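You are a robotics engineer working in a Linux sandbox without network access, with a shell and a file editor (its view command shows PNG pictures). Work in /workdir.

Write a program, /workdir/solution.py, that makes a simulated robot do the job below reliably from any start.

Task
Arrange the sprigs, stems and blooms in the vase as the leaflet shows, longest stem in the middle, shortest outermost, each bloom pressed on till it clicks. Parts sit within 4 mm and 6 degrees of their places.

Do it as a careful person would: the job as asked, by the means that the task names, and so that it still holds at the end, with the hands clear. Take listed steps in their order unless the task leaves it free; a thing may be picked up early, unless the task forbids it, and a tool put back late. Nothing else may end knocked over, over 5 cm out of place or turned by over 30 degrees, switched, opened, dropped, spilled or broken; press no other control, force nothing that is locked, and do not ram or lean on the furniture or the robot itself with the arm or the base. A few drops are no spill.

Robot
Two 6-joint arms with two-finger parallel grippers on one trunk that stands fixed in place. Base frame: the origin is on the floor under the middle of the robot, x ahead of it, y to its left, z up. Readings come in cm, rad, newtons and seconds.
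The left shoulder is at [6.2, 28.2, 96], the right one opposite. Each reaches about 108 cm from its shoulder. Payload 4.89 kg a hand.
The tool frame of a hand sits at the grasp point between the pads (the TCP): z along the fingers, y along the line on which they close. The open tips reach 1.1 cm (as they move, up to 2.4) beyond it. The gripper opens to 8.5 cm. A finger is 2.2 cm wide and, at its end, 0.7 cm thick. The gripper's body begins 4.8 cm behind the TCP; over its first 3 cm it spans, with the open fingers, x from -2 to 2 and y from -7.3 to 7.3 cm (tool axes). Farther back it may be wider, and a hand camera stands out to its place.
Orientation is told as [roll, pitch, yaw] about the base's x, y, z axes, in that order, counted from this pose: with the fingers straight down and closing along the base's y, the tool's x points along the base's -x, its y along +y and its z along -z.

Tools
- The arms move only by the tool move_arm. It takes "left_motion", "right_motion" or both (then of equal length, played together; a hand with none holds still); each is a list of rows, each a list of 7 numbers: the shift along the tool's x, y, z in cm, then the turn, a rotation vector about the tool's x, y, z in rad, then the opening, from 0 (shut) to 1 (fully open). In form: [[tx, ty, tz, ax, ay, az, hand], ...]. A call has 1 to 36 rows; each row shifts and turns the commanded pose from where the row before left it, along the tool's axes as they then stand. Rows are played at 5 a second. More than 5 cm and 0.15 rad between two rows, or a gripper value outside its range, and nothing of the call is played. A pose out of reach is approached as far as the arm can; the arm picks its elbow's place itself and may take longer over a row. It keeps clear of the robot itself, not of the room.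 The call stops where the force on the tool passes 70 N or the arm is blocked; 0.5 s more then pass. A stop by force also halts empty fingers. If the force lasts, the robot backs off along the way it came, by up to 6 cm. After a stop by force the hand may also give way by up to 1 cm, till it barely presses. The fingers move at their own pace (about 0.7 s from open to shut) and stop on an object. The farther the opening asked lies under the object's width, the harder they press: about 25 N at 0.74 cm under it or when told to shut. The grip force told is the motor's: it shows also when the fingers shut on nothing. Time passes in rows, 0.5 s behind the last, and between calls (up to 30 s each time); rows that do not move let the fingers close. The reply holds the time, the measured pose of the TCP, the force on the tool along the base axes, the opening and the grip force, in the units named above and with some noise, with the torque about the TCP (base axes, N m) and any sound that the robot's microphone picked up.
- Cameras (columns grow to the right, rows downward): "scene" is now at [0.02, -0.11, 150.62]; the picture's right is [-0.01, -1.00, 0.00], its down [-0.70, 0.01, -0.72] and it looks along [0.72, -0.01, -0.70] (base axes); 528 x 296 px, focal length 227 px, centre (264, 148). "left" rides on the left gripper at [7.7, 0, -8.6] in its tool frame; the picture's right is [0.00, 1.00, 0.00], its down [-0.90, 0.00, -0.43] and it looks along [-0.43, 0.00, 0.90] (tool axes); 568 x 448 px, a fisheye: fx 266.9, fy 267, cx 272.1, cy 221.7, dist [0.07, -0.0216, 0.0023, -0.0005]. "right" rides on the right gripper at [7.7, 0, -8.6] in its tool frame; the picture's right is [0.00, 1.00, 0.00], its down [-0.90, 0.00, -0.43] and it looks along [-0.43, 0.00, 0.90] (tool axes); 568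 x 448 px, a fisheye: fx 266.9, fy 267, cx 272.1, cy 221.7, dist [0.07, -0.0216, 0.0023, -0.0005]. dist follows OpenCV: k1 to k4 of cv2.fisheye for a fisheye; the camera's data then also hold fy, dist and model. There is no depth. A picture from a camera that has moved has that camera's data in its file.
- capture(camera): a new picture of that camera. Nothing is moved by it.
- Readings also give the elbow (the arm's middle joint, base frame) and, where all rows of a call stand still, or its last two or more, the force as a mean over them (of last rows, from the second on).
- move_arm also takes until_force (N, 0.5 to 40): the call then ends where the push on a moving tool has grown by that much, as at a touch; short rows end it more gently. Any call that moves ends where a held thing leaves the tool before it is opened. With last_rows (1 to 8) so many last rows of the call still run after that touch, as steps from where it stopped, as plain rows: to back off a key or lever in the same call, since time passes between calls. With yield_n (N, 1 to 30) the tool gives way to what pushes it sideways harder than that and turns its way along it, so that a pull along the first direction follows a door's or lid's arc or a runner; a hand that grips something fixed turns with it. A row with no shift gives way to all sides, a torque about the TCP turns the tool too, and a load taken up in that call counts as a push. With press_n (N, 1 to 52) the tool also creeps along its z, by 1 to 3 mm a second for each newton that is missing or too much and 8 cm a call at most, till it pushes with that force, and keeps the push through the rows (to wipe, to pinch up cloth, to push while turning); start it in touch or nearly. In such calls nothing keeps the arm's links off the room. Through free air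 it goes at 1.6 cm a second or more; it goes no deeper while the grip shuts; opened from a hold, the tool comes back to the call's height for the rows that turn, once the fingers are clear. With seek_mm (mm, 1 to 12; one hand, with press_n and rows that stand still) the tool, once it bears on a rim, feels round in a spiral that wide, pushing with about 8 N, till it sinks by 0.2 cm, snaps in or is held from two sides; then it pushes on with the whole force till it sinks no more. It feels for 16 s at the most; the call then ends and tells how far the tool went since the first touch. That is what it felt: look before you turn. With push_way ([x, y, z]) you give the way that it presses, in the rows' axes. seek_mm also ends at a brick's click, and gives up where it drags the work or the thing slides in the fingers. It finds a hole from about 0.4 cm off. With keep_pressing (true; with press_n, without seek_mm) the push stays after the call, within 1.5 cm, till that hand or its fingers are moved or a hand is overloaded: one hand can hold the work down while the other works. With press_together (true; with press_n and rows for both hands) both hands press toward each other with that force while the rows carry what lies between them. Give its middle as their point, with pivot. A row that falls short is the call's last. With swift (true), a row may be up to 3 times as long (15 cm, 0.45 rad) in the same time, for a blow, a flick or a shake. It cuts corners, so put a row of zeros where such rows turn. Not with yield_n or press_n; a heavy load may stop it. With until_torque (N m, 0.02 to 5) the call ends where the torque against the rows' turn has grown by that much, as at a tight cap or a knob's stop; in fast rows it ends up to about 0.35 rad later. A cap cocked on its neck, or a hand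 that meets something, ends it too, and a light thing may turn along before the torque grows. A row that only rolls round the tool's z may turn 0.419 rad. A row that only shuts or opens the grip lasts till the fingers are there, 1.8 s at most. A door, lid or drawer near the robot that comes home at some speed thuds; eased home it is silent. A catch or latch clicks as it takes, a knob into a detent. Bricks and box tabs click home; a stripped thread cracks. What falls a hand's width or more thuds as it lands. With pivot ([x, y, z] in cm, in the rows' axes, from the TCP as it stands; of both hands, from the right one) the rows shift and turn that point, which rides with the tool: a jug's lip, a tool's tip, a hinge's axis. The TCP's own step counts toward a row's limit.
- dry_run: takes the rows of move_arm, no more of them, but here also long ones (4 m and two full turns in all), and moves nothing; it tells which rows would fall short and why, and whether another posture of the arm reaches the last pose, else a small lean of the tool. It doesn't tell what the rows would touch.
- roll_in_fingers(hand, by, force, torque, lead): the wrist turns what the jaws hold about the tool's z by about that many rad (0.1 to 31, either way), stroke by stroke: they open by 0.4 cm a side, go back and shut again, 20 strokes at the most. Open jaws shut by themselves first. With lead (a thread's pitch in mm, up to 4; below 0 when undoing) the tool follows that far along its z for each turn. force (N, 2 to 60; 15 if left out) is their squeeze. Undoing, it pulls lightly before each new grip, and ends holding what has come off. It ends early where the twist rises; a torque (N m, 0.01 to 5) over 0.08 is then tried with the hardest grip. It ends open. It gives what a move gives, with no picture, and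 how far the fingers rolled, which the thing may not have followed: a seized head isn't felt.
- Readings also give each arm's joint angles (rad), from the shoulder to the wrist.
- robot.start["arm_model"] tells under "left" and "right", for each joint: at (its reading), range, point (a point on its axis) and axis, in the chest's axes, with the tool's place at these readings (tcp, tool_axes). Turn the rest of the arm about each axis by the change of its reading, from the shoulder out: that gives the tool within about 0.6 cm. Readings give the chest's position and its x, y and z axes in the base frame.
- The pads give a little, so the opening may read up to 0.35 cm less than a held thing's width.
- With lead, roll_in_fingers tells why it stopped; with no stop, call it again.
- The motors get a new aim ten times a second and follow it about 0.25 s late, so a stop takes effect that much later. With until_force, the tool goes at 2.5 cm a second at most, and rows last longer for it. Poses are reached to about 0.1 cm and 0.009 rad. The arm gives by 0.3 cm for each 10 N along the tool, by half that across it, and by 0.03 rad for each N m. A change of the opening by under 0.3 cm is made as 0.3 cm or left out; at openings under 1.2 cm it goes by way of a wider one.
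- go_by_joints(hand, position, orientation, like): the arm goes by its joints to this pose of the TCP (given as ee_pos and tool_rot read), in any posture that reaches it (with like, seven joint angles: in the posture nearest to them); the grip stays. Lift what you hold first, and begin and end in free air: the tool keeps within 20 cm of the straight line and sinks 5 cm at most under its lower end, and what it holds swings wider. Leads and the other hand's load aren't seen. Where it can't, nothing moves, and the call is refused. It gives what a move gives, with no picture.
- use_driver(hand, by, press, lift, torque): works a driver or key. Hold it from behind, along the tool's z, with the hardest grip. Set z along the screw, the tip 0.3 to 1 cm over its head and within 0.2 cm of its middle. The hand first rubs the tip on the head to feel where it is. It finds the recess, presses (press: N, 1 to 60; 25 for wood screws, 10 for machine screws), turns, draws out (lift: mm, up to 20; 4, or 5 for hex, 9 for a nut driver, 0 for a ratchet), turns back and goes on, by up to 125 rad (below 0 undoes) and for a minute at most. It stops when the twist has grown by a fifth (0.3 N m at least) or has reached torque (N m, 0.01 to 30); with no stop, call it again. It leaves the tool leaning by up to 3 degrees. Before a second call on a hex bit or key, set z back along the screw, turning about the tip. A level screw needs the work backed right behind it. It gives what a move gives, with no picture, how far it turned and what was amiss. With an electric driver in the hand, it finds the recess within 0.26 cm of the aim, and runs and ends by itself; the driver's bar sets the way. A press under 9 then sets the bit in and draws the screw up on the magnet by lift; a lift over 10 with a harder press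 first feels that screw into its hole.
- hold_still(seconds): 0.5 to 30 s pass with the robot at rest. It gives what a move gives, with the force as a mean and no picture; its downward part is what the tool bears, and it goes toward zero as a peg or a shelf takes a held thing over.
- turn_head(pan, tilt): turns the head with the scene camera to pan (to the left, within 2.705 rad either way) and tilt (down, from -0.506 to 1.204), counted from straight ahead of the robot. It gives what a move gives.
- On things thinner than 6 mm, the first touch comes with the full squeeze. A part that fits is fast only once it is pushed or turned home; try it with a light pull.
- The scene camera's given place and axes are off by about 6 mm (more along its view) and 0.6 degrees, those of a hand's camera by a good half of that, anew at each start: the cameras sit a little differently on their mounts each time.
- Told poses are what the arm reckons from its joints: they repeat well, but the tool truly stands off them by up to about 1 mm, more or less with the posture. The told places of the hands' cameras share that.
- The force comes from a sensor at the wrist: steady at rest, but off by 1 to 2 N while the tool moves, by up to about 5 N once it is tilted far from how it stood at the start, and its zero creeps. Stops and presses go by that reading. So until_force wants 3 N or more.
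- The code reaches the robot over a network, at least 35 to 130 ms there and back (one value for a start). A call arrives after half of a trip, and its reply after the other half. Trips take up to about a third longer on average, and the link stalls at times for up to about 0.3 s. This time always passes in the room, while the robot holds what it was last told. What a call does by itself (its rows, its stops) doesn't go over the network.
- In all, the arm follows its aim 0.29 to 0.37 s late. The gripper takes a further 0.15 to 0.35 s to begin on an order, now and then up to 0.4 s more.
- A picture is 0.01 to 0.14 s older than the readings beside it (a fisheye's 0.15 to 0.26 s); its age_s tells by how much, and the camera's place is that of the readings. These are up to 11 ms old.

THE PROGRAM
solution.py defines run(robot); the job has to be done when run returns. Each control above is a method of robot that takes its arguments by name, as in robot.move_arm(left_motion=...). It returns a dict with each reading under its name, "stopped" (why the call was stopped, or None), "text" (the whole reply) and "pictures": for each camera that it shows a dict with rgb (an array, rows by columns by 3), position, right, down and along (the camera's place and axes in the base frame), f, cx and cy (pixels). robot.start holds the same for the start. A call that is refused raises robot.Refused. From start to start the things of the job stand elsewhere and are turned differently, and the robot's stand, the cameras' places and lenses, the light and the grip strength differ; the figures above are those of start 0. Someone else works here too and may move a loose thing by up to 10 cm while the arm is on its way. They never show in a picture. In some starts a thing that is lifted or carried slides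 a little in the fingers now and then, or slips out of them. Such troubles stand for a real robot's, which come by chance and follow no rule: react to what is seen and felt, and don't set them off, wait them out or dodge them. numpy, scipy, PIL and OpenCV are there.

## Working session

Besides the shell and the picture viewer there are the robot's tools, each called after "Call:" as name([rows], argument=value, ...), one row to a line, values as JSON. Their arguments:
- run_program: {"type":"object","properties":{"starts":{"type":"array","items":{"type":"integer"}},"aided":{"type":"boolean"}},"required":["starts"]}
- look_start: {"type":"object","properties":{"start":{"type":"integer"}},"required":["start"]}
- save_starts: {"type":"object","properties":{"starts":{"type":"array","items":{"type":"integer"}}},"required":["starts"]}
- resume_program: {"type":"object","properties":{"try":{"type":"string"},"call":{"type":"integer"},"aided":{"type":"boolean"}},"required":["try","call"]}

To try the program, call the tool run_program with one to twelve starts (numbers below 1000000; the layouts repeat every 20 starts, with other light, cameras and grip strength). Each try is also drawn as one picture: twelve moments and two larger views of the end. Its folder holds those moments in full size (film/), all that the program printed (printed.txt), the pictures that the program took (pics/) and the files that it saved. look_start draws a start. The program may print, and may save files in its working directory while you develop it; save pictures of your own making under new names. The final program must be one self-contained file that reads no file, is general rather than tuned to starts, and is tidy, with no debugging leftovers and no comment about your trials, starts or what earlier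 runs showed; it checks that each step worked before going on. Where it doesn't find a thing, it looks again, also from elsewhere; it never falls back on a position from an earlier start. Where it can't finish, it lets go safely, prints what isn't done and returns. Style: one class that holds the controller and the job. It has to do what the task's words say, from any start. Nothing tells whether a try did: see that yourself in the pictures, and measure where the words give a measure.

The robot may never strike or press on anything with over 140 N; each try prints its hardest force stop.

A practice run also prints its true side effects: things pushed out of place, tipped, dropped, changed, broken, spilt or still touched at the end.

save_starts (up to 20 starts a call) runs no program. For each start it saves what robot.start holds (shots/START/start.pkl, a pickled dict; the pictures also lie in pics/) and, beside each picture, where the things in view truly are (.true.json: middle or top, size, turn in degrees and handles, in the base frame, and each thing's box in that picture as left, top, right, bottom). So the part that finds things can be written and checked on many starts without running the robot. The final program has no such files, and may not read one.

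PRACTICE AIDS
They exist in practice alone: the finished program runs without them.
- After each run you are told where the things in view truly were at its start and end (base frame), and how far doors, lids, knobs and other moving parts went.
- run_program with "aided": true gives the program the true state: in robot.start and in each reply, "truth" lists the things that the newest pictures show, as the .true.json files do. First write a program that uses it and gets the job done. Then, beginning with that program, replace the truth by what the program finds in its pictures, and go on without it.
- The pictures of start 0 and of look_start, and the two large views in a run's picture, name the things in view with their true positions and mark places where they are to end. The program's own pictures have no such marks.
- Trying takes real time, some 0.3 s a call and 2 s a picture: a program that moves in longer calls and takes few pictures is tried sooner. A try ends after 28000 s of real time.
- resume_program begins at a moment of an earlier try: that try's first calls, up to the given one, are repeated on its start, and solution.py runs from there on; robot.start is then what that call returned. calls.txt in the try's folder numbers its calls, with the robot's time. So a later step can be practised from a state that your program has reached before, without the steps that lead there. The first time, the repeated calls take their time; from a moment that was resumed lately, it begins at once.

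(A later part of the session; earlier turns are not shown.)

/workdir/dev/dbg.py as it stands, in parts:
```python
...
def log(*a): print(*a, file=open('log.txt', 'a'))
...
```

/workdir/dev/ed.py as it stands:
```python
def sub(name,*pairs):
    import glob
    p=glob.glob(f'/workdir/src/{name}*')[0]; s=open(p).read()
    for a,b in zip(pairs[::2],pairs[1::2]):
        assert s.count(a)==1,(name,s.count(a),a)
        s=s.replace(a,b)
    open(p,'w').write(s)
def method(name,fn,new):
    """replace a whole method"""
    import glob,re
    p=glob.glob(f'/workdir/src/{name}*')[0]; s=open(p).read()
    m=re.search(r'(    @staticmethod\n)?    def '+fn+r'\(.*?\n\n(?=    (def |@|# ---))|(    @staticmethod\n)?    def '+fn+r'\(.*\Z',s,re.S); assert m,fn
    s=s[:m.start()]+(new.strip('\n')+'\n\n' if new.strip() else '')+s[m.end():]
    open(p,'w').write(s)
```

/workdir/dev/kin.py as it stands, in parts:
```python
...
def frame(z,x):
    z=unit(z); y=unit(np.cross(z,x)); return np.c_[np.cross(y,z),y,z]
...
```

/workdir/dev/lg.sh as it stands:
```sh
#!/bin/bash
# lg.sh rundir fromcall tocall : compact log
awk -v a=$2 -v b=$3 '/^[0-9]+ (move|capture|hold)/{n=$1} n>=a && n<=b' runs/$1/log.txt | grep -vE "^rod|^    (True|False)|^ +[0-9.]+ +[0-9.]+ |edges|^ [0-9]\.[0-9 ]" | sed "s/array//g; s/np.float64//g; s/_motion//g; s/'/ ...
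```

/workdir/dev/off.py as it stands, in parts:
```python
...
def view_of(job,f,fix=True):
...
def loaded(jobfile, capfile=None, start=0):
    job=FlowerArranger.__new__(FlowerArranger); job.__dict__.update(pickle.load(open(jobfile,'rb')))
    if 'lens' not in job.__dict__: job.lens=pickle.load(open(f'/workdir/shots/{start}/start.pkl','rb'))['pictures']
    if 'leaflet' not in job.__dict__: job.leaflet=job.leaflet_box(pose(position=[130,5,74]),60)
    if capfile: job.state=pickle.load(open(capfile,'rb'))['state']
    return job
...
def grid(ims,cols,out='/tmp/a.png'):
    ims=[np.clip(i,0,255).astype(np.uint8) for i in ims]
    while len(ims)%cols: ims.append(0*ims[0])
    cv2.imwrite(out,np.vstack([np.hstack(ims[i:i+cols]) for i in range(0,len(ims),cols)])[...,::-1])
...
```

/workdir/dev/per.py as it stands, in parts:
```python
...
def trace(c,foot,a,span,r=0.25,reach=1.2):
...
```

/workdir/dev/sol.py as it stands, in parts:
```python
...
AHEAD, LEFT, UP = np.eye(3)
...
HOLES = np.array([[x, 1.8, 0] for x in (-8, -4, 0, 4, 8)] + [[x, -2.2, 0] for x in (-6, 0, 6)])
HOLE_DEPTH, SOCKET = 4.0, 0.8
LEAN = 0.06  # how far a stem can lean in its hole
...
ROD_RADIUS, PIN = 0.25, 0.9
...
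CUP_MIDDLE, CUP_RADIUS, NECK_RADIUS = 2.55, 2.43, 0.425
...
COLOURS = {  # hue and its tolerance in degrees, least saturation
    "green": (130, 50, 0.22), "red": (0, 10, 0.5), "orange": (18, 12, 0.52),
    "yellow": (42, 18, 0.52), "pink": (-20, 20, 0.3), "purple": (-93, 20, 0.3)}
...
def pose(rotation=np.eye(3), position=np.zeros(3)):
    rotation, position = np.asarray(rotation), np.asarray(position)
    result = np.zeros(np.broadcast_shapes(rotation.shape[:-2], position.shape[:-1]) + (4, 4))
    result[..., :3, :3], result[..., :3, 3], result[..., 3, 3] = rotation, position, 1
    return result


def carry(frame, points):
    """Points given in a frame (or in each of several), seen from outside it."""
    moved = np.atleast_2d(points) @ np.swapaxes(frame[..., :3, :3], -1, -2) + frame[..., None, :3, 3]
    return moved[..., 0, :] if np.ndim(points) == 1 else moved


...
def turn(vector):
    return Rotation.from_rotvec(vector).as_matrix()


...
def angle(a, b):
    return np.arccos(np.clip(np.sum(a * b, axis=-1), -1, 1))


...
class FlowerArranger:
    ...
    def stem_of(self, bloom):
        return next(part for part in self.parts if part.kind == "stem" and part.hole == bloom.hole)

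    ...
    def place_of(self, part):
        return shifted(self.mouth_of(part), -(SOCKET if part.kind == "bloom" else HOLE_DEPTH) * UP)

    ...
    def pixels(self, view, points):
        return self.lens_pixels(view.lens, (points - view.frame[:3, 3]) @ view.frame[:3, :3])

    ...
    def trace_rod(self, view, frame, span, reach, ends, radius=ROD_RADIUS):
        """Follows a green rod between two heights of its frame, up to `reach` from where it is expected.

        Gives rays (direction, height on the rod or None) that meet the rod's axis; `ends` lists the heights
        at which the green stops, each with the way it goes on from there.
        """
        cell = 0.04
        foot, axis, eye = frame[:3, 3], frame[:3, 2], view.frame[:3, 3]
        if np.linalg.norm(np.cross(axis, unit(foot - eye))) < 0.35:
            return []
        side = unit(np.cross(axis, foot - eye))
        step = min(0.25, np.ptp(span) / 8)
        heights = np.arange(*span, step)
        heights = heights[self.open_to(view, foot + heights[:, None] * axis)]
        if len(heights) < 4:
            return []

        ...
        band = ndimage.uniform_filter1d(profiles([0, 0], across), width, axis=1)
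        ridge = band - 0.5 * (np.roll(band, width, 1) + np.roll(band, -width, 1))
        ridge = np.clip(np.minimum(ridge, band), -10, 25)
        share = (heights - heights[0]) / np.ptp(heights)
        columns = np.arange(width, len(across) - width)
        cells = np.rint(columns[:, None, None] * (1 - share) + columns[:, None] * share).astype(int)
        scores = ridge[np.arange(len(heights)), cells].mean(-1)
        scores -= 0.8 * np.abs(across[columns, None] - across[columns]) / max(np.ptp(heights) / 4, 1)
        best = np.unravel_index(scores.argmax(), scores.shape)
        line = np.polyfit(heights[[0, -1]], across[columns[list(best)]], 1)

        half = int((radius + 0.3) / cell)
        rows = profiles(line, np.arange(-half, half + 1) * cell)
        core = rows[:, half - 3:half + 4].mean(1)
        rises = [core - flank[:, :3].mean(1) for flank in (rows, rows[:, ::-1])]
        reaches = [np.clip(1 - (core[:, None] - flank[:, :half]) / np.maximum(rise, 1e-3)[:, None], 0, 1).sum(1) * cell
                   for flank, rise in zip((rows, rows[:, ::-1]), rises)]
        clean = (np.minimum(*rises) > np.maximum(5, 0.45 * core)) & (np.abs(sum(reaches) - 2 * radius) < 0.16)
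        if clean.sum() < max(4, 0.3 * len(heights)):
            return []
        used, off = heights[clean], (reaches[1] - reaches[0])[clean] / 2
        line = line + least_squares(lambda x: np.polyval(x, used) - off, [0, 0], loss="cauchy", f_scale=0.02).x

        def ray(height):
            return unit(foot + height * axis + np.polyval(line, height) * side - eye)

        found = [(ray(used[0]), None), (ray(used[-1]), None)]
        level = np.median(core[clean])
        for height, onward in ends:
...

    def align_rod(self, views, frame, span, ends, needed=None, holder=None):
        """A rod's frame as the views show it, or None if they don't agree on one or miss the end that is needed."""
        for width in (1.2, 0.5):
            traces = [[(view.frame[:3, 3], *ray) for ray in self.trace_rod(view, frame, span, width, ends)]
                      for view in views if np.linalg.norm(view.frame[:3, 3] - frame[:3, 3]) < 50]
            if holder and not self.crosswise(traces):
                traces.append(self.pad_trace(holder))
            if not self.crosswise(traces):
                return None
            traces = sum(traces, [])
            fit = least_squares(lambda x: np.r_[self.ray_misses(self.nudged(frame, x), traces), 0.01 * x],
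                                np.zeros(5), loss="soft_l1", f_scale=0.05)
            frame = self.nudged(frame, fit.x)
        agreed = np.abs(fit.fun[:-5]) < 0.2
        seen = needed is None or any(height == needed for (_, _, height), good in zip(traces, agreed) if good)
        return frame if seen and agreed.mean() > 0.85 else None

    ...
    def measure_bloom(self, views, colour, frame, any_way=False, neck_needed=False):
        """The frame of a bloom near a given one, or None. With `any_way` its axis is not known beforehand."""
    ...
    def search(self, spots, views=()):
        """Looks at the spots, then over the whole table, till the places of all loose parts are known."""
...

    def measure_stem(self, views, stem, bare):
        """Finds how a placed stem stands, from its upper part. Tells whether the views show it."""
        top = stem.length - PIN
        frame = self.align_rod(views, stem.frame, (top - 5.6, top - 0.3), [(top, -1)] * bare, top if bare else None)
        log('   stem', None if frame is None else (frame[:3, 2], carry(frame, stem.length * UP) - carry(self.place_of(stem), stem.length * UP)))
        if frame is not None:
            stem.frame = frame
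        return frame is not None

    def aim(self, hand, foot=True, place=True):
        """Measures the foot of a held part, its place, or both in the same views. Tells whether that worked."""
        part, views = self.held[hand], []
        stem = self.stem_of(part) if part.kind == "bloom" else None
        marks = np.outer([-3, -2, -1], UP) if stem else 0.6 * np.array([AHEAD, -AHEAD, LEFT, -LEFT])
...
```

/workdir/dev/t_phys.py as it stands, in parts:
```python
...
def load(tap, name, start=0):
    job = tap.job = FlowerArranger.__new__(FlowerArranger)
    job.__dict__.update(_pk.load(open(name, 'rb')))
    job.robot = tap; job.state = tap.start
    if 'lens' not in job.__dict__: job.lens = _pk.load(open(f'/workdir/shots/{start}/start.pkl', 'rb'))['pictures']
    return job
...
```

```bash
cd /workdir; cat > dev/ln.py <<'EOF'
"""dataset of lean measures of a run"""
import sys; sys.path.insert(0,'/workdir/dev')
from off import *
import re
def cases(run):
    d='/workdir/runs/'+run; caps=[]; jobf=None; last=0; moves=0
    jobs=sorted(glob.glob(d+'/job*.pkl'),key=lambda f:int(re.search(r'job(\d+)',f)[1]))
    pend=[]
    for l in open(d+'/log.txt'):
        w=l.split()
        if len(w)>1 and w[1]=='capture': caps.append(int(w[0]))
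        elif l.startswith('   stem'): pend=list(caps)
        elif l.startswith('LEAN'):
            m=re.match(r'LEAN (\w+) (None|\[[^\]]*\])',l); lean=None if m[2]=='None' else np.array(m[2][1:-1].split(),float)
            n=caps[-1]; jf=[j for j in jobs if int(re.search(r'job(\d+)',j)[1])<=n][-1]
            use=[c for c in caps if c>n-9][-4:]
            yield d,jf,use,m[1],lean
            caps=[]
        elif l.startswith(('   FINISH','   INSPECT','PUSH','STEP')): caps=[]
def setup(d,jf,use,name):
    job=loaded(jf); views=[view_of(job,f'{d}/c{c:03d}.pkl') for c in use]
    job.vase=views[-1].vase
    i=[k for k,p in enumerate(job.parts) if p.name==name][0]
    first=min(k for k,p in enumerate(job.parts) if not p.placed)
    for k,p in enumerate(job.parts):
        if k<=max(first,i) : p.placed=True; p.frame=job.place_of(p); p.in_hand=None
    return job,views,job.parts[i]
def true_lean(views,job,bloom):
    T=sum([v.truth or [] for v in views[::-1]],[])
    b=[t for t in T if bloom.name in t['name']]; v=[t for t in T if t['name']=='vase']
    if not b or not v: return None
    V=pose(turn(np.radians(v[0]['yaw'])*UP),np.array(v[0]['centre'],float))
    # yaw from our estimate is finer
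    V[:3,:3]=job.vase[:3,:3] if abs(np.trace(V[:3,:3].T@job.vase[:3,:3])-3)<3e-4 else V[:3,:3]
    return (np.array(b[0]['centre'])-carry(V,HOLES[bloom.hole]))[:2]
if __name__=='__main__':
    for s in sys.argv[1:]:
        for d,jf,use,name,lean in cases('024_start'+s):
            job,views,bloom=setup(d,jf,use,name)
            stem=job.stem_of(bloom)
            ok=job.measure_stem(views,stem,False); mid=(stem.length-SOCKET+1.9)*UP
            rod=(carry(stem.frame,mid)-carry(job.place_of(stem),mid))[:2] if ok else None
            f=job.measure_bloom(views,name,job.place_of(bloom))
            cup=None if f is None else carry(f,CUP_MIDDLE*UP)-carry(job.place_of(bloom),CUP_MIDDLE*UP)
            print(s,use,name,'run',None if lean is None else lean[:2],'rod',rod,'cup',cup,'true',true_lean(views,job,bloom),flush=True)
EOF
python3 dev/ln.py 23 2>&1 | tail -50; python3 - <<'EOF'
import pickle
c=pickle.load(open('/workdir/runs/024_start23/c739.pkl','rb')); print(c['truth'][:3])
EOF
```

```text
23 [236, 238] pink run [-0.04  0.37] rod [-0.03  0.37] cup [-0.16  0.49 -0.02] true None
23 [248, 250] pink run [0.08 0.  ] rod [0.08 0.  ] cup [ 0.06 -0.    0.1 ] true None
23 [275, 277] red run [ 0.19 -0.35] rod [ 0.19 -0.35] cup [ 0.1  -0.39  0.07] true None
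23 [293, 295] red run [0.18 0.03] rod [0.18 0.03] cup [0.04 0.11 0.05] true None
23 [408, 410] yellow run [-0.01 -0.77] rod [-0.01 -0.77] cup [-0.09 -0.62 -0.06] true None
23 [419, 421] yellow run [0.06 0.06] rod [0.06 0.06] cup [-0.    0.01  0.04] true None
23 [467, 469] purple run [-0.15 -0.54] rod [-0.15 -0.54] cup [-0.13 -0.46  0.02] true None
23 [480, 482] purple run [-0.06 -0.64] rod [-0.07 -0.64] cup [-0.12 -0.63  0.05] true None
23 [494, 496] purple run [-0.08 -0.57] rod [-0.08 -0.57] cup [-0.14 -0.51  0.  ] true None
23 [504, 506] purple run [-0.08 -0.57] rod [-0.08 -0.57] cup [-0.1  -0.6   0.04] true None
23 [517, 519] purple run [-0.    0.16] rod [-0.01  0.17] cup [-0.05  0.2   0.05] true None
23 [616, 618] orange run [-0.2   0.14] rod [-0.2   0.13] cup [-0.21  0.1   0.08] true None
23 [620, 622] pink run [-0.01 -0.05] rod [-0.03  0.02] cup [-0.01  0.03  0.09] true None
23 [624, 626] red run [ 0.13 -0.03] rod [ 0.13 -0.03] cup [0.01 0.03 0.11] true None
23 [628, 631] yellow run [-0.04  0.12] rod [-0.04  0.12] cup [-0.07  0.13  0.15] true None
23 [633, 635] purple run [-0.18 -0.58] rod [-0.19 -0.58] cup [-0.19 -0.55  0.11] true None
23 [655, 657] purple run [-0.08  0.06] rod [-0.07  0.06] cup [-0.21  0.21  0.04] true None
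23 [659, 661] orange run [-0.11 -0.06] rod [-0.1  -0.07] cup [-0.24 -0.08  0.14] true None
23 [672, 674] pink run [-0.02 -0.02] rod [-0.02 -0.02] cup [ 0.05 -0.04  0.14] true None
23 [676, 678] red run [ 0.02 -0.02] rod [ 0.02 -0.02] cup [ 0.   -0.03  0.05] true None
23 [680, 682] yellow run [1.53 0.15] rod [1.53 0.15] cup [0.03 0.06 0.15] true None
23 [696, 698] yellow run [ 0.32 -0.37] rod [ 0.32 -0.38] cup [ 0.14 -0.33  0.06] true None
23 [706, 708] yellow run [0.02 0.26] rod [0.02 0.25] cup [-0.49  0.45 -0.47] true None
23 [710, 712] purple run [ 0.01 -0.09] rod [ 0.01 -0.09] cup [-0.07  0.06  0.13] true None
23 [714, 716] orange run [-0.1  -0.07] rod [-0.09 -0.07] cup [-0.18 -0.04  0.1 ] true None
23 [727, 730] pink run [-0.   -0.08] rod [-0.   -0.09] cup [-0.01 -0.1   0.09] true None
23 [732, 734] red run [0.01 0.01] rod [0.01 0.01] cup [-0.02  0.01  0.08] true None
23 [736, 739] yellow run [-0.62  1.23] rod [0.02 0.12] cup [-0.08  0.22  0.1 ] true None
23 [752, 754] yellow run [-1.14  1.99] rod [-0.1  0.2] cup [-0.95  0.24 -0.33] true None
23 [762, 764] yellow run [-0.93  1.14] rod [-0.94  1.14] cup [-0.04 -0.55  0.14] true None
23 [773, 775] yellow run [-1.43  0.94] rod [-1.43  0.94] cup [-0.02 -0.55  0.16] true None
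23 [783, 785] yellow run [-1.14  1.88] rod [ 0.24 -0.52] cup None true None
23 [787, 789] purple run [-0.05 -0.11] rod [-0.05 -0.11] cup [-0.06 -0.07  0.11] true None
23 [791, 793] orange run [-0.15 -0.03] rod [-0.15 -0.04] cup [-0.18 -0.04  0.1 ] true None
23 [804, 806] pink run [-0.06 -0.16] rod [-0.06 -0.17] cup [1.31 0.6  1.36] true None
23 [808, 810] red run [-0.   -0.03] rod [ 0.   -0.03] cup [-0.02 -0.03  0.05] true None
23 [812, 814] yellow run [-0.47  2.65] rod [ 0.97 -0.72] cup [ 0.37 -0.64  0.16] true None
23 [824, 826, 829, 831] yellow run [-0.83  2.15] rod [ 0.25 -0.47] cup [ 0.28 -0.52  0.14] true None
23 [840, 842] yellow run [-0.72  1.19] rod [-0.71  1.18] cup [ 0.1  -0.42  0.17] true None
23 [850, 852] yellow run [-1.24  2.02] rod [ 0.21 -0.48] cup [ 0.54 -0.39 -0.06] true None
23 [862, 864] yellow run [-1.22  1.94] rod [ 0.3  -0.69] cup [ 0.01 -0.44  0.05] true None
23 [866, 868] purple run [-0.07 -0.08] rod [-0.08 -0.07] cup [-0.08 -0.05  0.08] true None
23 [870, 872] orange run [-0.21 -0.  ] rod [-0.21 -0.01] cup [-0.15 -0.06  0.13] true None
[{'name': 'blue and white vase', 'centre': [85.3, 10.5, 77.2], 'size': [20.0, 7.6, 6.5], 'yaw': 39.0, 'tilt': 0, 'foot_top_z': [74.0, 80.5]}, {'name': 'short flower stem', 'centre': [90.5, 16.9, 82.1], 'size': [0.6, 0.5, 11.3], 'yaw': -102.0, 'tilt': 0, 'foot_top_z': [76.5, 87.8]}, {'name': 'medium flower stem', 'centre': [81.1, 9.5, 83.6], 'size': [0.6, 0.5, 14.3], 'yaw': -71.0, 'tilt': 1, 'foot_top_z': [76.5, 90.8]}]
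```

```bash
cd /workdir; cat > /tmp/v1.py <<'EOF'
import sys; sys.path.insert(0,'/workdir/dev')
from ln import *
ims=[]
for d,jf,use,name,lean in cases('024_start23'):
    if use[0] not in (680,762,840): continue
    job,views,bloom=setup(d,jf,use,name); stem=job.stem_of(bloom)
    nominal=stem.frame.copy()
    job.measure_stem(views,stem,False)
    for v in views:
        im=v.rgb.clip(0,255).astype(np.uint8).copy()
        im=cv2.resize(im,None,fx=2,fy=2,interpolation=cv2.INTER_CUBIC)
        for fr,c in ((nominal,(255,255,255)),(stem.frame,(255,0,255))):
            for p in job.pixels(v,carry(fr,np.outer(np.arange(4,14,1.),UP))): cv2.circle(im,tuple((p*2+.5).astype(int)),2,c,-1)
        c=(job.pixels(v,carry(nominal,10*UP))*2).astype(int); x=np.clip(c[0]-250,0,1136-500); y=np.clip(c[1]-250,0,896-500)
        ims.append(im[y:y+500,x:x+500])
grid(ims[0::2]+ims[1::2],3)
EOF
python3 /tmp/v1.py
```

```text
(no output)
```

View /tmp/a.png

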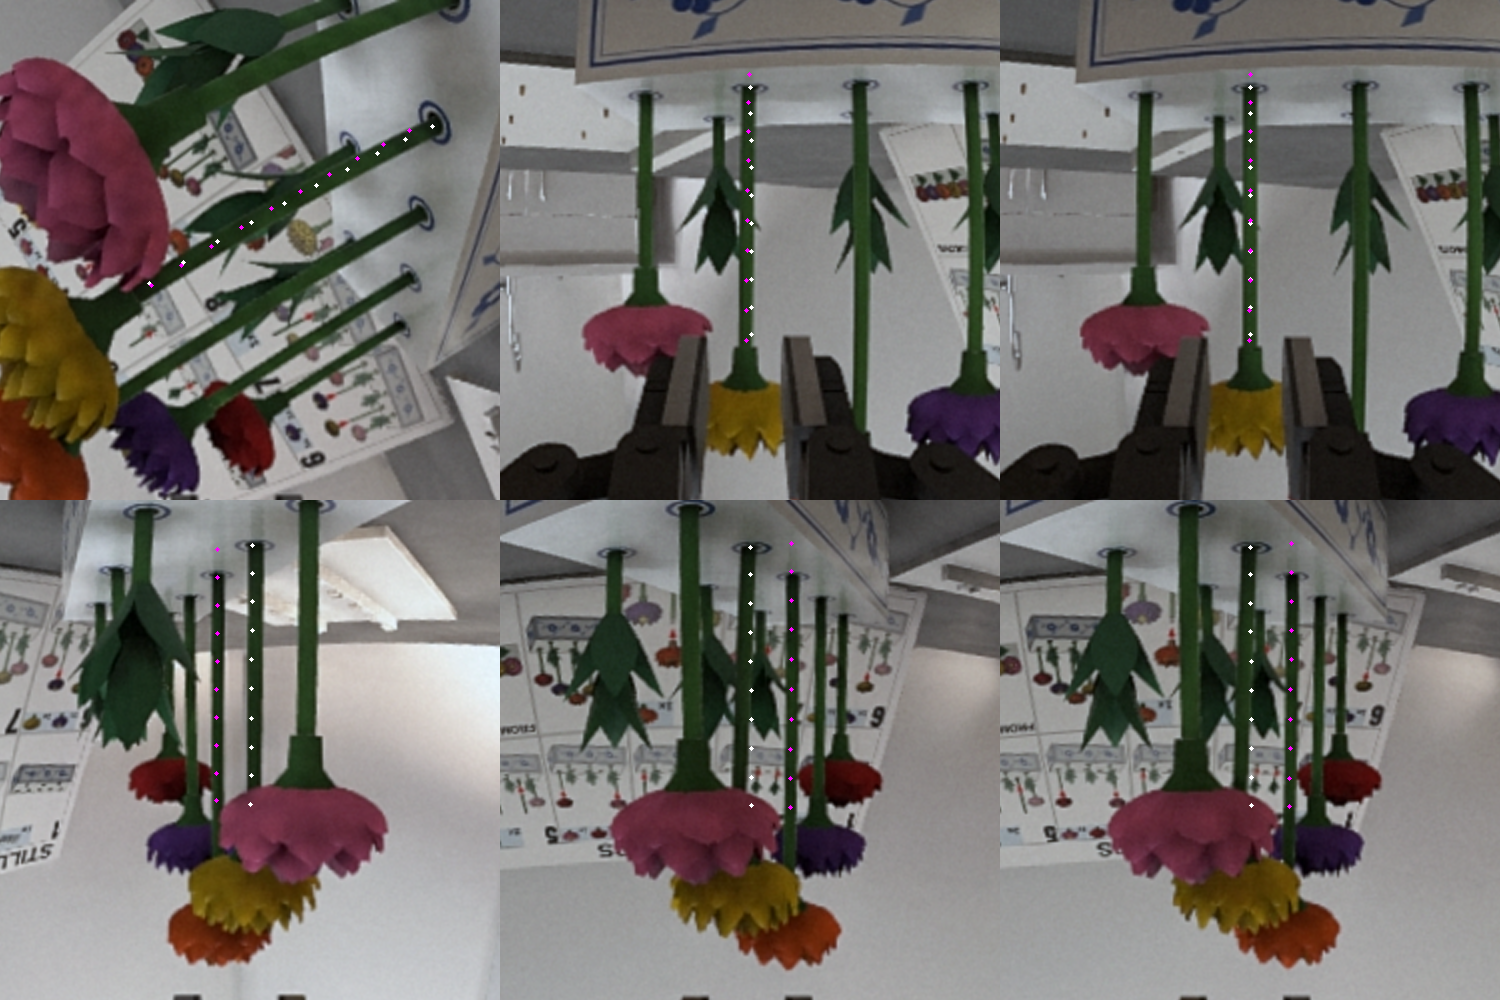

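```bash
cd /workdir; cat > /tmp/e1.py <<'EOF'
import sys; sys.path.insert(0,'/workdir/dev')
from ed import *
sub('50','''up to `reach` from where it is expected.
''','''up to `reach` from where it is expected.
''',
'''        cell = 0.04
        foot, axis, eye''','''        cell = 0.04
        reaches, reach = np.broadcast_to(reach, 2), np.max(reach)
        foot, axis, eye''',
'''        best = np.unravel_index(scores.argmax(), scores.shape)
        line = np.polyfit''','''        scores[np.abs(across[columns]) > np.interp(heights[0], span, reaches) + cell] = -np.inf
        best = np.unravel_index(scores.argmax(), scores.shape)
        line = np.polyfit''',
'''        reaches = [np.clip(1 -''','''        edges = [np.clip(1 -''',
'''                   for flank, rise in zip((rows''','''                 for flank, rise in zip((rows''',
'np.abs(sum(reaches) - 2','np.abs(sum(edges) - 2',
'(reaches[1] - reaches[0])','(edges[1] - edges[0])',
'needed=None, holder=None):\n        """A rod\'s frame','needed=None, holder=None, reaches=(1.2, 0.5)):\n        """A rod\'s frame',
'for width in (1.2, 0.5):','for reach in reaches:',
'self.trace_rod(view, frame, span, width, ends)','self.trace_rod(view, frame, span, reach, ends)')
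method('80','measure_stem','''
    def measure_stem(self, views, stem, bare):
        """Finds how a placed stem stands, following it up from its hole. Tells whether the views show it."""
        top, place = stem.length - PIN, self.place_of(stem)
        frame = self.align_rod(views, place, (HOLE_DEPTH + 0.3, top - 0.3), [], reaches=[(0.45, 0.3 + LEAN * top)])
        if frame is not None:
            frame = self.align_rod(views, frame, (top - 5.6, top - 0.3), [(top, -1)] * bare, top if bare else None, reaches=[0.4])
        log('   stem', None if frame is None else (frame[:3, 2], carry(frame, stem.length * UP) - carry(self.place_of(stem), stem.length * UP), carry(frame, 4 * UP) - carry(place, 4 * UP)))
        if frame is None or angle(frame[:3, 2], UP) > 1.6 * LEAN or np.linalg.norm(carry(frame - place, HOLE_DEPTH * UP)[:2]) > 0.6:
            return False
        stem.frame = frame
        return True
''')
EOF
python3 /tmp/e1.py; cat > /tmp/v2.py <<'EOF'
import sys; sys.path.insert(0,'/workdir/dev')
from ln import *
import ln
for s in sys.argv[1:]:
    n=0;E=[]
    for d,jf,use,name,lean in cases('024_start'+s):
        job,views,bloom=setup(d,jf,use,name); stem=job.stem_of(bloom); n+=1
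        ok=job.measure_stem(views,stem,False); mid=(stem.length-SOCKET+1.9)*UP
        rod=carry(stem.frame-job.place_of(stem),mid)[:2] if ok else None
        if ok: E.append(carry(stem.frame-job.place_of(stem),4*UP)[:2])
        if not ok or lean is None or np.linalg.norm(rod-lean[:2])>.06:
            T=[t['centre'] for t in views[-1].truth+views[0].truth if name in t['name']]
            print(s,use,name,'run',None if lean is None else lean[:2],'rod',rod,'truth-place',T and np.array(T[0][:2])-job.place_of(bloom)[:2,3],flush=True)
    print(s,n,'mouth mean',np.mean(E,0),'max',np.abs(E).max(0))
EOF
(python3 /tmp/v2.py 21 23 24 25 27 28 > /tmp/o1 2>&1 &  sleep 3; python3 /tmp/v2.py 29 30 33 34 35 37 > /tmp/o2 2>&1; wait); cat /tmp/o1 /tmp/o2; nproc
```

```text
21 [495, 497] orange run [ 1.46 -0.17] rod [ 0.24 -0.82] truth-place [ 0.28 -0.84]
21 [579, 581] orange run [1.22 0.18] rod [ 0.12 -0.11] truth-place [ 0.08 -0.14]
21 [619, 621] orange run [ 1.35 -0.04] rod [-0.01 -0.39] truth-place [-0.02 -0.44]
21 [675, 677, 680, 682] pink run None rod None truth-place [ 0.09 -0.08]
21 [715, 717] orange run [1.24 0.06] rod [ 0.09 -0.23] truth-place [ 0.08 -0.24]
21 39 mouth mean [ 0.02 -0.07] max [0.21 0.21]
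23 [680, 682] yellow run [1.53 0.15] rod [-0.04  0.1 ] truth-place [-0.12 -0.01]
23 [736, 739] yellow run [-0.62  1.23] rod [0.02 0.12] truth-place [-0.02  0.09]
23 [752, 754] yellow run [-1.14  1.99] rod [-0.11  0.21] truth-place [-0.12 -0.01]
23 [762, 764] yellow run [-0.93  1.14] rod [ 0.14 -0.71] truth-place [-0.02 -0.71]
23 [773, 775] yellow run [-1.43  0.94] rod [ 0.05 -0.59] truth-place [-0.02 -0.71]
23 [783, 785] yellow run [-1.14  1.88] rod [ 0.24 -0.51] truth-place [ 0.18 -0.61]
23 [812, 814] yellow run [-0.47  2.65] rod [ 0.24 -0.51] truth-place [ 0.18 -0.61]
23 [824, 826, 829, 831] yellow run [-0.83  2.15] rod [ 0.24 -0.46] truth-place [ 0.18 -0.61]
23 [840, 842] yellow run [-0.72  1.19] rod [ 0.25 -0.5 ] truth-place [ 0.18 -0.61]
23 [850, 852] yellow run [-1.24  2.02] rod [ 0.21 -0.48] truth-place [ 0.18 -0.61]
23 [862, 864] yellow run [-1.22  1.94] rod [ 0.3  -0.68] truth-place [ 0.18 -0.61]
23 43 mouth mean [-0.04 -0.02] max [0.18 0.17]
24 [595, 597] yellow run [1.3  1.02] rod [0.25 0.04] truth-place [ 0.13 -0.15]
24 [612, 614] yellow run [-0.24  1.27] rod [0.08 0.1 ] truth-place [ 0.03 -0.15]
24 [624, 626, 629, 631] yellow run None rod [ 0.33 -0.55] truth-place [ 0.23 -0.65]
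24 [701, 703, 706, 708] yellow run None rod [ 0.33 -0.5 ] truth-place [ 0.23 -0.65]
24 [735, 737] yellow run [1.78 0.92] rod [ 0.22 -0.54] truth-place [ 0.23 -0.65]
24 [753, 755, 758, 760] yellow run [2.76 1.59] rod [ 0.46 -0.46] truth-place [ 0.33 -0.65]
24 [776, 778] yellow run [4.26 0.38] rod [ 0.47 -0.4 ] truth-place [ 0.33 -0.65]
24 [795, 797] yellow run [4.23 0.81] rod [0.21 0.13] truth-place [0.13 0.05]
24 [812, 814, 817, 819] yellow run [2.52 0.17] rod None truth-place [-0.57 -0.35]
24 [842, 844, 847, 849] purple run [-2.44  0.63] rod None truth-place [-1.52 -0.08]
24 [868, 870] purple run [-1.49 -0.03] rod None truth-place [-1.52 -0.08]
24 [888, 890] purple run [-1.49  0.04] rod None truth-place [-1.52 -0.08]
24 [908, 910] purple run [-0.66  0.27] rod None truth-place [-0.62  0.12]
24 [912, 914, 917, 919] orange run [-1.76  0.36] rod None truth-place [-1.74  0.18]
24 [928, 930] orange run [-0.54  0.34] rod None truth-place [-0.54  0.18]
24 [939, 941] orange run [-0.42  0.35] rod None truth-place [-0.54  0.18]
24 [951, 953] orange run [-0.46  0.03] rod None truth-place [-0.44 -0.32]
24 [963, 965] orange run [-0.39  0.23] rod None truth-place [-0.44 -0.02]
24 [1681, 1683, 1685, 1687] pink run [-1.37 -0.13] rod None truth-place [-1.3  -0.19]
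24 [1698, 1700, 1703, 1705] pink run [-0.79 -0.02] rod None truth-place [-0.7  -0.09]
24 [1717, 1719] pink run [-0.72  0.05] rod None truth-place [-0.7   0.01]
24 [1729, 1731] pink run [-0.85  0.11] rod None truth-place [-0.7   0.01]
24 [1740, 1742] pink run [-0.78  0.07] rod None truth-place [-0.7   0.01]
24 50 mouth mean [-0.02 -0.07] max [0.29 0.55]
25 22 mouth mean [-0.04 -0.08] max [0.19 0.16]
27 23 mouth mean [-0.04  0.03] max [0.13 0.2 ]
28 37 mouth mean [ 0.03 -0.06] max [0.19 0.21]
29 10 mouth mean [-0.03 -0.01] max [0.13 0.11]
30 [417, 419] purple run [-0.62  0.27] rod [-0.72  0.29] truth-place [-0.59  0.2 ]
30 [431, 433] purple run [ 0.62 -0.84] rod [0.06 0.09] truth-place [ 0.11 -0.1 ]
30 30 mouth mean [-0.03 -0.02] max [0.18 0.18]
33 [228, 230, 233, 235] red run [-0.1   0.08] rod [-0.02  0.02] truth-place [-0.1   0.07]
33 [676, 678] orange run [0.47 0.06] rod [ 0.47 -0.01] truth-place [0.38 0.15]
33 [702, 704] orange run [-0.08 -0.25] rod [-0.08 -0.42] truth-place [-0.22  0.05]
33 37 mouth mean [-0.05 -0.  ] max [0.17 0.29]
34 15 mouth mean [-0.03 -0.01] max [0.22 0.19]
35 [668, 670] yellow run [-1.85  0.5 ] rod [ 0.06 -0.02] truth-place [0.13 0.01]
35 [679, 681] yellow run [-2.    0.55] rod [-0.04  0.04] truth-place [0.23 0.01]
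35 [732, 734] yellow run [-2.05  1.14] rod [-0.4   0.18] truth-place [-0.27  0.21]
35 46 mouth mean [-0.01 -0.08] max [0.18 0.23]
37 [390, 392] yellow run [0.79 0.2 ] rod None truth-place [-0.02 -0.52]
37 [400, 402] yellow run [0.55 0.36] rod None truth-place [-0.22 -0.32]
37 27 mouth mean [ 0.01 -0.01] max [0.13 0.15]
2
```

```bash
cd /workdir; cat > /tmp/v1.py <<'EOF'
import sys; sys.path.insert(0,'/workdir/dev')
from ln import *
ims=[]
for s,k in ((33,702),(37,390),(21,675)):
  for d,jf,use,name,lean in cases(f'024_start{s}'):
    if use[0]!=k: continue
    job,views,bloom=setup(d,jf,use,name); stem=job.stem_of(bloom)
    nominal=stem.frame.copy()
    job.measure_stem(views,stem,False)
    for v in views[:2]:
        im=v.rgb.clip(0,255).astype(np.uint8).copy()
        im=cv2.resize(im,None,fx=2,fy=2,interpolation=cv2.INTER_CUBIC)
        for fr,c in ((nominal,(255,255,255)),(stem.frame,(255,0,255))):
            for p in job.pixels(v,carry(fr,np.outer(np.arange(4,stem.length-.9,1.),UP))): cv2.circle(im,tuple((p*2+.5).astype(int)),2,c,-1)
        c=(job.pixels(v,carry(nominal,10*UP))*2).astype(int); x=np.clip(c[0]-250,0,1136-500); y=np.clip(c[1]-250,0,896-500)
        ims.append(im[y:y+500,x:x+500])
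grid(ims[0::2]+ims[1::2],3)
EOF
python3 /tmp/v1.py; dev/lg.sh 024_start33 690 720
```

```text
690 move t 1703.8 {right: 1} | r [56.55, -33.57, 113.44] [-0.019, -0.197, 0.004] F[0.0, -0.9, 0.5] gap 3.39 0.1 
691 move t 1706.4 {left: 9} | l [56.36, 33.53, 113.4] [0.017, -0.202, 0.0] F[-0.7, -0.5, -0.5] gap 1.88 0.1 
692 move t 1709.3 {right: 11} | r [70.47, -0.63, 97.64] [-0.007, -0.052, 1.056] F[0.7, -0.4, 0.2] gap 3.39 0.0 
693 move t 1710.4 {right: 2} | r [70.73, -0.15, 97.58] [0.005, -0.058, 1.064] F[0.3, -0.2, 0.1] gap 3.39 0.0 
 settle [-0.04 0.05 0.02]
694 move t 1711.7 {right: 3} | r [70.65, -0.02, 97.64] [0.005, -0.058, 1.064] F[0.6, -0.1, 0.6] gap 3.39 0.1 
 settle [ 0.04 -0.08 -0.04]
695 move t 1713.0 {right: 3} | r [70.73, -0.13, 97.61] [0.005, -0.058, 1.064] F[1.1, 0.2, 0.7] gap 3.39 0.0 
 settle [-0.04 0.03 -0.01]
696 move t 1714.4 {right: 3} | r [70.75, -0.13, 97.65] [0.005, -0.058, 1.064] F[0.7, -0.3, 0.0] gap 3.39 0.1 
 settle [-0.06 0.03 -0.05]
697 move t 1715.7 {right: 3} | r [70.66, -0.13, 97.62] [0.005, -0.058, 1.064] F[0.5, 0.5, 0.2] gap 3.39 0.2 
 settle [ 0.03 0.03 -0.02]
698 move t 1721.8 {right: 27, until_force: 5} | r [71.26, 1.02, 97.63] [0.002, -0.049, 1.065] F[0.4, -0.6, 0.1] gap 3.39 0.0 
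699 move t 1724.5 {right: 10} | r [69.86, -1.51, 97.61] [0.002, -0.049, 1.056] F[0.4, -0.2, 0.2] gap 3.39 0.1 
700 move t 1725.8 {right: 1} | r [69.87, -1.53, 97.61] [0.002, -0.049, 1.056] F[0.5, -0.2, 0.3] gap 1.88 0.0 
701 move t 1729.5 {right: 13} | r [74.75, -4.68, 94.85] [0.747, -0.77, 0.864] F[2.0, 0.7, 0.0] gap 1.88 0.0 
702 capture right
703 move t 1734.5 {right: 19} | r [64.66, 2.63, 100.07] [-0.778, -0.878, 1.409] F[2.2, -1.6, 0.8] gap 1.88 0.0 
704 capture right
 stem (([ 0. , -0.03, 1. ]), ([-0.08, -0.22, 0.08]))
LEAN orange [-0.08 -0.25 0. ] [(orange bloom, [72.4, 3.4, 94.9], -88.0, 0)] [72.62 3.35]
705 move t 1736.4 {right: 3} | r [63.24, 2.66, 98.19] [-0.894, -0.923, 1.491] F[3.0, -1.4, 1.0] gap 1.88 0.0 
706 capture right
707 move t 1741.3 {right: 19} | r [72.95, -3.74, 95.23] [0.003, -0.826, 1.562] F[1.4, 0.6, -0.4] gap 1.88 0.0 
708 capture right
709 move t 1744.8 {right: 13} | r [56.63, -33.66, 113.48] [-0.017, -0.197, 0.004] F[1.7, -0.7, 0.4] gap 1.88 0.1 
710 move t 1748.0 {left: 10} | l [60.26, 10.86, 97.14] [0.0, -0.817, -0.517] F[-1.2, 1.5, 0.9] gap 1.88 0.1 
711 capture left
712 move t 1749.7 {left: 4} | l [58.94, 7.28, 97.15] [-0.002, -0.824, -0.256] F[-0.8, 1.4, 0.9] gap 1.88 0.2 
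713 capture left
 INSPECT sprig 1.0
 INSPECT sprig 0.9545454545454546
 INSPECT sprig 1.0
 INSPECT short 0.9302325581395349
 INSPECT short 1.0
 INSPECT pink 0.9142857142857143
 INSPECT red 1.0
 INSPECT medium 1.0
 INSPECT medium 1.0
 INSPECT yellow 0.9354838709677419
 INSPECT purple 1.0
 INSPECT long 1.0
 INSPECT orange 1.0
714 move t 1756.1 {left: 21} | l [75.1, -3.7, 88.17] [0.763, -0.777, -0.185] F[0.2, -0.5, 1.0] gap 1.88 0.1 
715 capture left
716 move t 1762.4 {left: 23} | l [79.2, 11.57, 91.7] [-1.054, -0.441, 0.503] F[-1.2, 1.5, 0.1] gap 1.88 0.1 
717 capture left
 stem (([-0., -0., 1.]), ([-0.13, -0.01, 0.14]))
LEAN pink [-0.14 -0.02 0. ] [(pink bloom, [80.4, 2.1, 88.9], -142.0, 0)] [80.52 2.07]
718 move t 1767.0 {left: 16} | l [58.05, 7.93, 88.96] [0.003, -0.958, -0.522] F[-2.0, 1.2, 0.3] gap 1.88 0.0 
719 capture left
720 move t 1772.2 {left: 20} | l [59.8, -0.97, 89.05] [-0.002, -0.958, 0.78] F[-0.6, -1.2, 0.5] gap 1.88 0.1 
```

View /tmp/a.png

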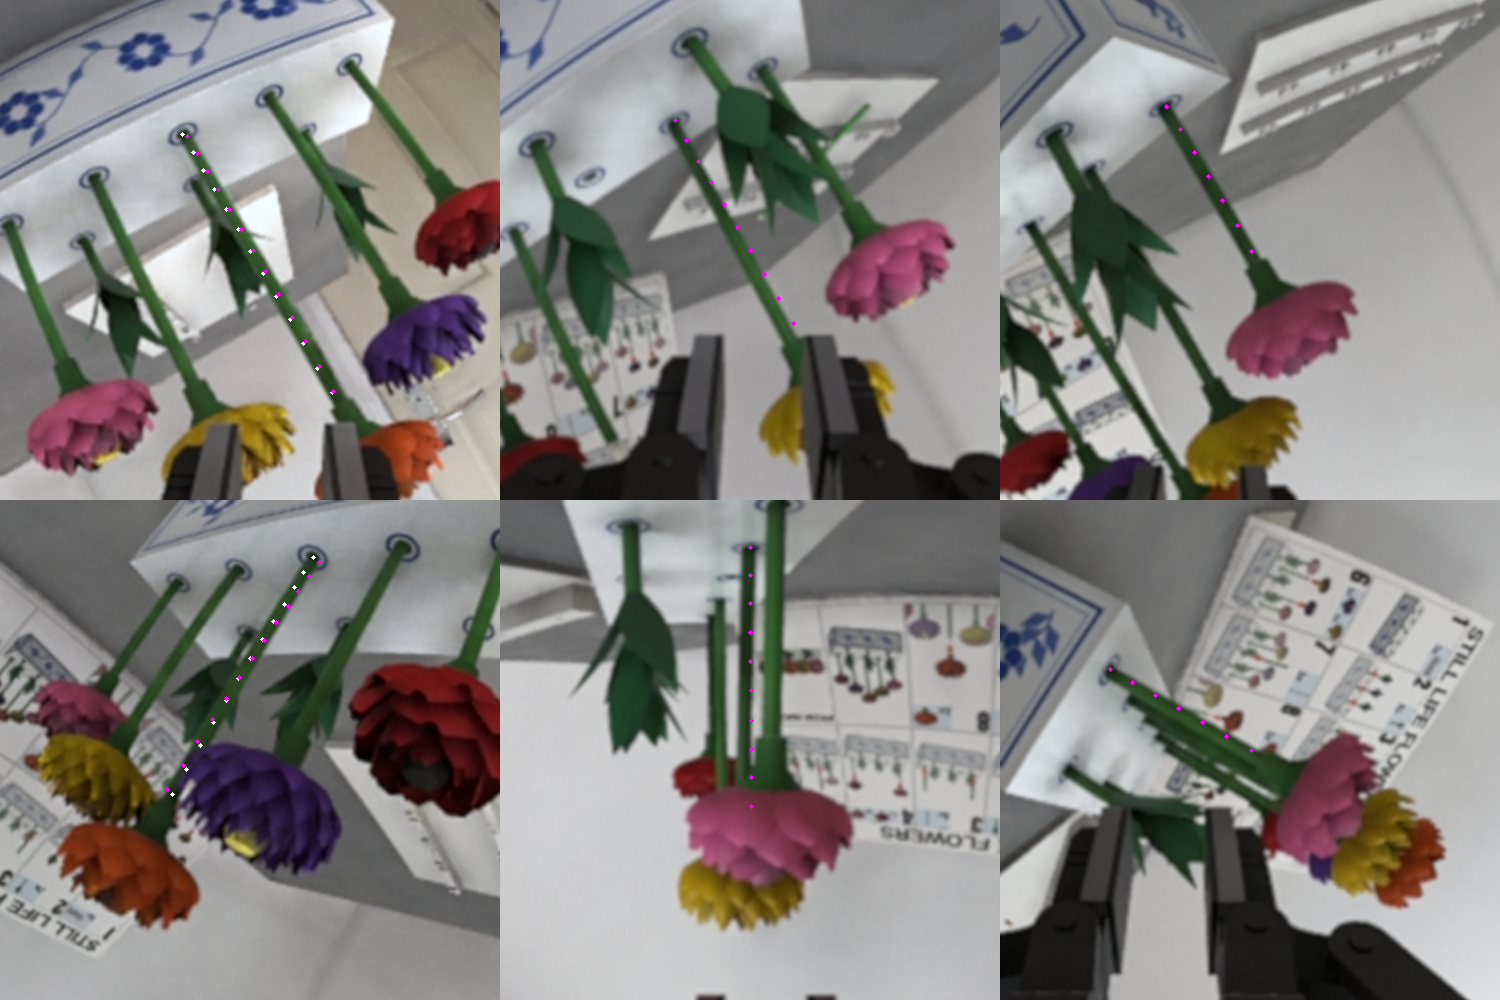

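```bash
cd /workdir; cat > /tmp/e1.py <<'EOF'
import sys; sys.path.insert(0,'/workdir/dev')
from ed import *
sub('80','''        frame = self.align_rod(views, place, (HOLE_DEPTH + 0.3, top - 0.3), [], reaches=[(0.45, 0.3 + LEAN * top)])
        if frame is not None:
            frame = self.align_rod(views, frame, (top - 5.6, top - 0.3), [(top, -1)] * bare, top if bare else None, reaches=[0.4])
''','''        frame = self.align_rod(views, place, (HOLE_DEPTH + 0.3, top - 0.3), [(top, -1)] * bare, top if bare else None,
                               reaches=[(0.45, 0.3 + LEAN * top), 0.4])
''')
EOF
python3 /tmp/e1.py; cat > /tmp/v3.py <<'EOF'
import sys; sys.path.insert(0,'/workdir/dev')
from ln import *
for s in sys.argv[1:]:
    d='/workdir/runs/024_start'+s; caps=[]; name=None
    jobs=sorted(glob.glob(d+'/job*.pkl'),key=lambda f:int(re.search(r'job(\d+)',f)[1])); L=open(d+'/log.txt').read().split('\n')
    for i,l in enumerate(L):
        w=l.split()
        if len(w)>1 and w[1]=='capture': caps.append(int(w[0]))
        elif l.startswith('STEP'): name=w[1]
        elif l.startswith(('HOVER','   ENTER','LEAN','   FINISH','APART')): caps=[]
        elif l.startswith('   stem') and name in COLOURS and caps:
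            nxt=[x for x in L[i+1:i+40] if x.startswith(('LEAN','   ENTER','HOVER','APART'))]
            if not nxt or nxt[0].startswith('LEAN'): continue
            n=caps[-1]; jf=[j for j in jobs if int(re.search(r'job(\d+)',j)[1])<=n][-1]
            job,views,bloom=setup(d,jf,caps[-4:],name); stem=job.stem_of(bloom)
            ok=job.measure_stem(views,stem,True); new=carry(stem.frame-job.place_of(stem),stem.length*UP) if ok else None
            m=re.findall(r'\[([^\]]*)\]',l); old=np.array(m[1].split(','),float) if m else None
            print(s,caps[-4:],name,'old',old,'new-old',None if new is None else new-(0 if old is None else old),nxt[0].split(']')[-1],flush=True)
EOF
(python3 /tmp/v3.py 21 23 24 25 27 28 > /tmp/o1 2>&1 &  sleep 3; python3 /tmp/v3.py 29 30 33 34 35 37 > /tmp/o2 2>&1; wait); cat /tmp/o1 /tmp/o2 | cut -c1-130
```

```text
21 [219, 221] pink old [-0.02 -0.12 -0.1 ] new-old [ 0.    0.   -0.01]  False 0.51
21 [256, 258, 260, 262] red old [-0.08 -0.05 -0.03] new-old [ 0.   -0.01  0.01] HOVER right 0.33466811377485245
21 [353, 355] yellow old [ 0.06 -0.1  -0.04] new-old [0.02 0.02 0.01]  False 0.63
21 [383, 385] purple old [-0.   -0.11 -0.02] new-old [-0.01  0.   -0.02]  False 0.41
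21 [464, 466] orange old [ 0.03  0.1  -0.  ] new-old [ 0.01 -0.    0.  ]  False 0.51
23 [216, 219] pink old [-0.02 -0.32  0.03] new-old [ 0.01 -0.01  0.01]  False 0.58
23 [259, 262] red old [-0.05 -0.05  0.  ] new-old [ 0.02 -0.01  0.01]  False 0.63
23 [376, 378] yellow old [-0.08  0.13 -0.06] new-old [-0.02 -0.07 -0.  ]  False -0.03
23 [431, 433] purple old None new-old [ 0.06  0.12 -0.14] HOVER left 0.2755222737701639
23 [431, 433, 435, 437] purple old [ 0.63  1.09 -0.55] new-old [-0.47 -0.8   0.3 ] HOVER left 0.2755222737701639
23 [441, 443, 445, 447] purple old [ 0.07  0.08 -0.12] new-old [ 0.07  0.13 -0.07]  False -0.15
23 [597, 599] orange old None new-old None  False 0.5
23 [597, 599, 601, 603] orange old [-0.12 -0.42 -0.04] new-old [-0.   -0.02 -0.  ]  False 0.5
24 [219, 221, 223, 225] pink old [-0.15  0.37 -0.12] new-old [0.01 0.01 0.03]  False 0.45
24 [266, 268] red old [-0.18  0.24 -0.07] new-old [0.03 0.01 0.01]  False 0.53
24 [388, 390] yellow old [-0.26  0.23 -0.01] new-old [ 0.01 -0.   -0.01]  False -0.05
24 [443, 445] purple old [ 0.01 -0.02 -0.06] new-old [ 0.05 -0.01 -0.04]  False 0.39
24 [531, 533] orange old [-0.01  0.38  0.09] new-old [ 0.03  0.05 -0.03]  False 0.62
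25 [195, 197] pink old [ 0.04 -0.07  0.08] new-old [ 0.01 -0.   -0.01]  False 0.57
25 [246, 248] red old [ 0.02 -0.01  0.09] new-old [-0.    0.    0.01]  False 0.61
25 [348, 350, 353, 355] yellow old [-0.06 -0.09  0.02] new-old [-0.04  0.03  0.  ]  False 0.58
25 [380, 382] purple old [ 0.03 -0.38  0.01] new-old [ 0.   -0.01  0.  ]  False 0.55
25 [505, 507] orange old None new-old None  False 0.43
25 [505, 507, 509, 511] orange old [ 0.46 -0.22 -0.05] new-old [ 0.02 -0.02  0.01]  False 0.43
27 [206, 208] pink old [-0.03 -0.12 -0.01] new-old [0.01 0.   0.01]  False 0.53
27 [244, 247] red old [-0.04  0.   -0.05] new-old [0.   0.01 0.01]  False 0.46
27 [358, 360] yellow old [-0.06  0.05  0.03] new-old [0.01 0.01 0.01]  False 0.59
27 [394, 397] purple old [ 0.22 -0.21  0.02] new-old [ 0.04  0.02 -0.01]  False 0.52
27 [467, 469] orange old [ 0.32 -0.16 -0.03] new-old [ 0.03  0.03 -0.04]  False 0.6
28 [186, 188] pink old [-0.01  0.02  0.04] new-old [-0.    0.    0.01]  False 0.54
28 [227, 229] red old [0.18 0.22 0.05] new-old [ 0.   -0.    0.01] HOVER left 0.49470711193891287
28 [233, 235, 237, 239] red old [0.24 0.27 0.01] new-old [ 0.01 -0.01 -0.  ]  False 0.6
28 [356, 358] yellow old None new-old None  False 0.55
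28 [356, 358, 360, 362] yellow old [ 0.07 -0.01 -0.01] new-old [-0.01 -0.01  0.01]  False 0.55
28 [396, 398] purple old [ 0.02 -0.04 -0.03] new-old [ 0.   -0.01  0.  ]  False 0.43
28 [467, 469] orange old [ 0.28 -0.66  0.  ] new-old [0.   0.04 0.01]  False 0.06
29 [188, 190] pink old [-0.09 -0.    0.07] new-old [-0.01  0.    0.  ]  False 0.55
29 [213, 215] red old [-0.07  0.04  0.02] new-old [ 0.01 -0.   -0.01]  False 0.63
29 [312, 314] yellow old [-0.15  0.01 -0.06] new-old [ 0.03 -0.01  0.01]  False 0.54
29 [340, 342] purple old [-0.03 -0.06  0.03] new-old [ 0.   -0.    0.01]  False 0.55
29 [409, 411] orange old [-0.34  0.3  -0.07] new-old [-0.01  0.02  0.01]  False 0.52
30 [186, 188] pink old [-0.06  0.01  0.04] new-old [-0.01 -0.    0.  ]  False 0.59
30 [225, 227] red old [ 0.02  0.06 -0.  ] new-old [-0.01 -0.01 -0.02]  False 0.7
30 [327, 329] yellow old [-0.02 -0.02  0.04] new-old [-0.04 -0.01 -0.01]  False -0.02
30 [360, 363] yellow old [-0.13 -0.01  0.06] new-old [-0.01 -0.   -0.  ]  False 0.56
30 [402, 404] purple old [ 0.02  0.09 -0.14] new-old [ 0.   -0.    0.12]  False 0.37
30 [499, 501] orange old None new-old None  False 0.5
30 [499, 501, 503, 505] orange old [-0.16 -0.54 -0.01] new-old None  False 0.5
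33 [172, 174] pink old [-0.18 -0.01  0.12] new-old None  False 0.49
33 [212, 214] red old [-0.05  0.13  0.05] new-old [-0.01  0.   -0.01]  False 0.54
33 [347, 349] yellow old None new-old [-0.26  0.23 -0.01]  False 0.43
33 [347, 349, 352, 355] yellow old [-0.23  0.24 -0.05] new-old [0.01 0.   0.01]  False 0.43
33 [438, 440] purple old [ 0.06 -0.09 -0.13] new-old [0.01 0.   0.01]  False 0.44
33 [516, 518] orange old [-0.05 -0.06 -0.01] new-old None  False 0.58
34 [505, 507, 509, 511] pink old [ 0.16 -0.03 -0.06] new-old [ 0.   -0.01  0.02]  False 0.59
34 [534, 536] red old [ 0.2  -0.02 -0.02] new-old [-0.    0.   -0.01]  False 0.65
34 [634, 636] yellow old [ 0.1  0.1 -0. ] new-old [ 0.   -0.02 -0.01]  False 0.39
34 [685, 687, 689, 691] purple old [ 0.01 -0.3  -0.05] new-old None  False 0.49
34 [756, 758] orange old [0.2  0.54 0.04] new-old [-0.01  0.   -0.  ]  False 0.42
35 [178, 180] pink old [-0.07  0.01  0.11] new-old [ 0.02 -0.    0.01]  False 0.48
35 [205, 207] red old [ 0.03 -0.11  0.13] new-old [-0.03 -0.    0.  ]  False 0.57
35 [302, 304] yellow old [ 0.07 -0.28  0.05] new-old [ 0.02 -0.    0.01]  False 0.45
35 [354, 356] purple old [ 0.09 -0.   -0.01] new-old [-0.01 -0.    0.01]  False 0.61
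35 [439, 441, 443, 445] orange old [-0.06 -0.01  0.04] new-old [-0.01 -0.    0.  ]  False 0.58
37 [205, 207] pink old [ 0.   -0.02 -0.02] new-old [-0. -0.  0.]  False 0.43
37 [247, 249] red old [ 0.3   0.03 -0.01] new-old [ 0.    0.   -0.01]  False 0.59
37 [362, 364] yellow old [-0.09  0.32 -0.03] new-old [0.   0.02 0.  ]  False 0.49
37 [435, 437] purple old [-0.03 -0.06 -0.18] new-old [ 0.   -0.    0.01]  False 0.48
37 [504, 506] orange old [-0.06 -0.12 -0.13] new-old [0.01 0.01 0.01]  False 0.52
```

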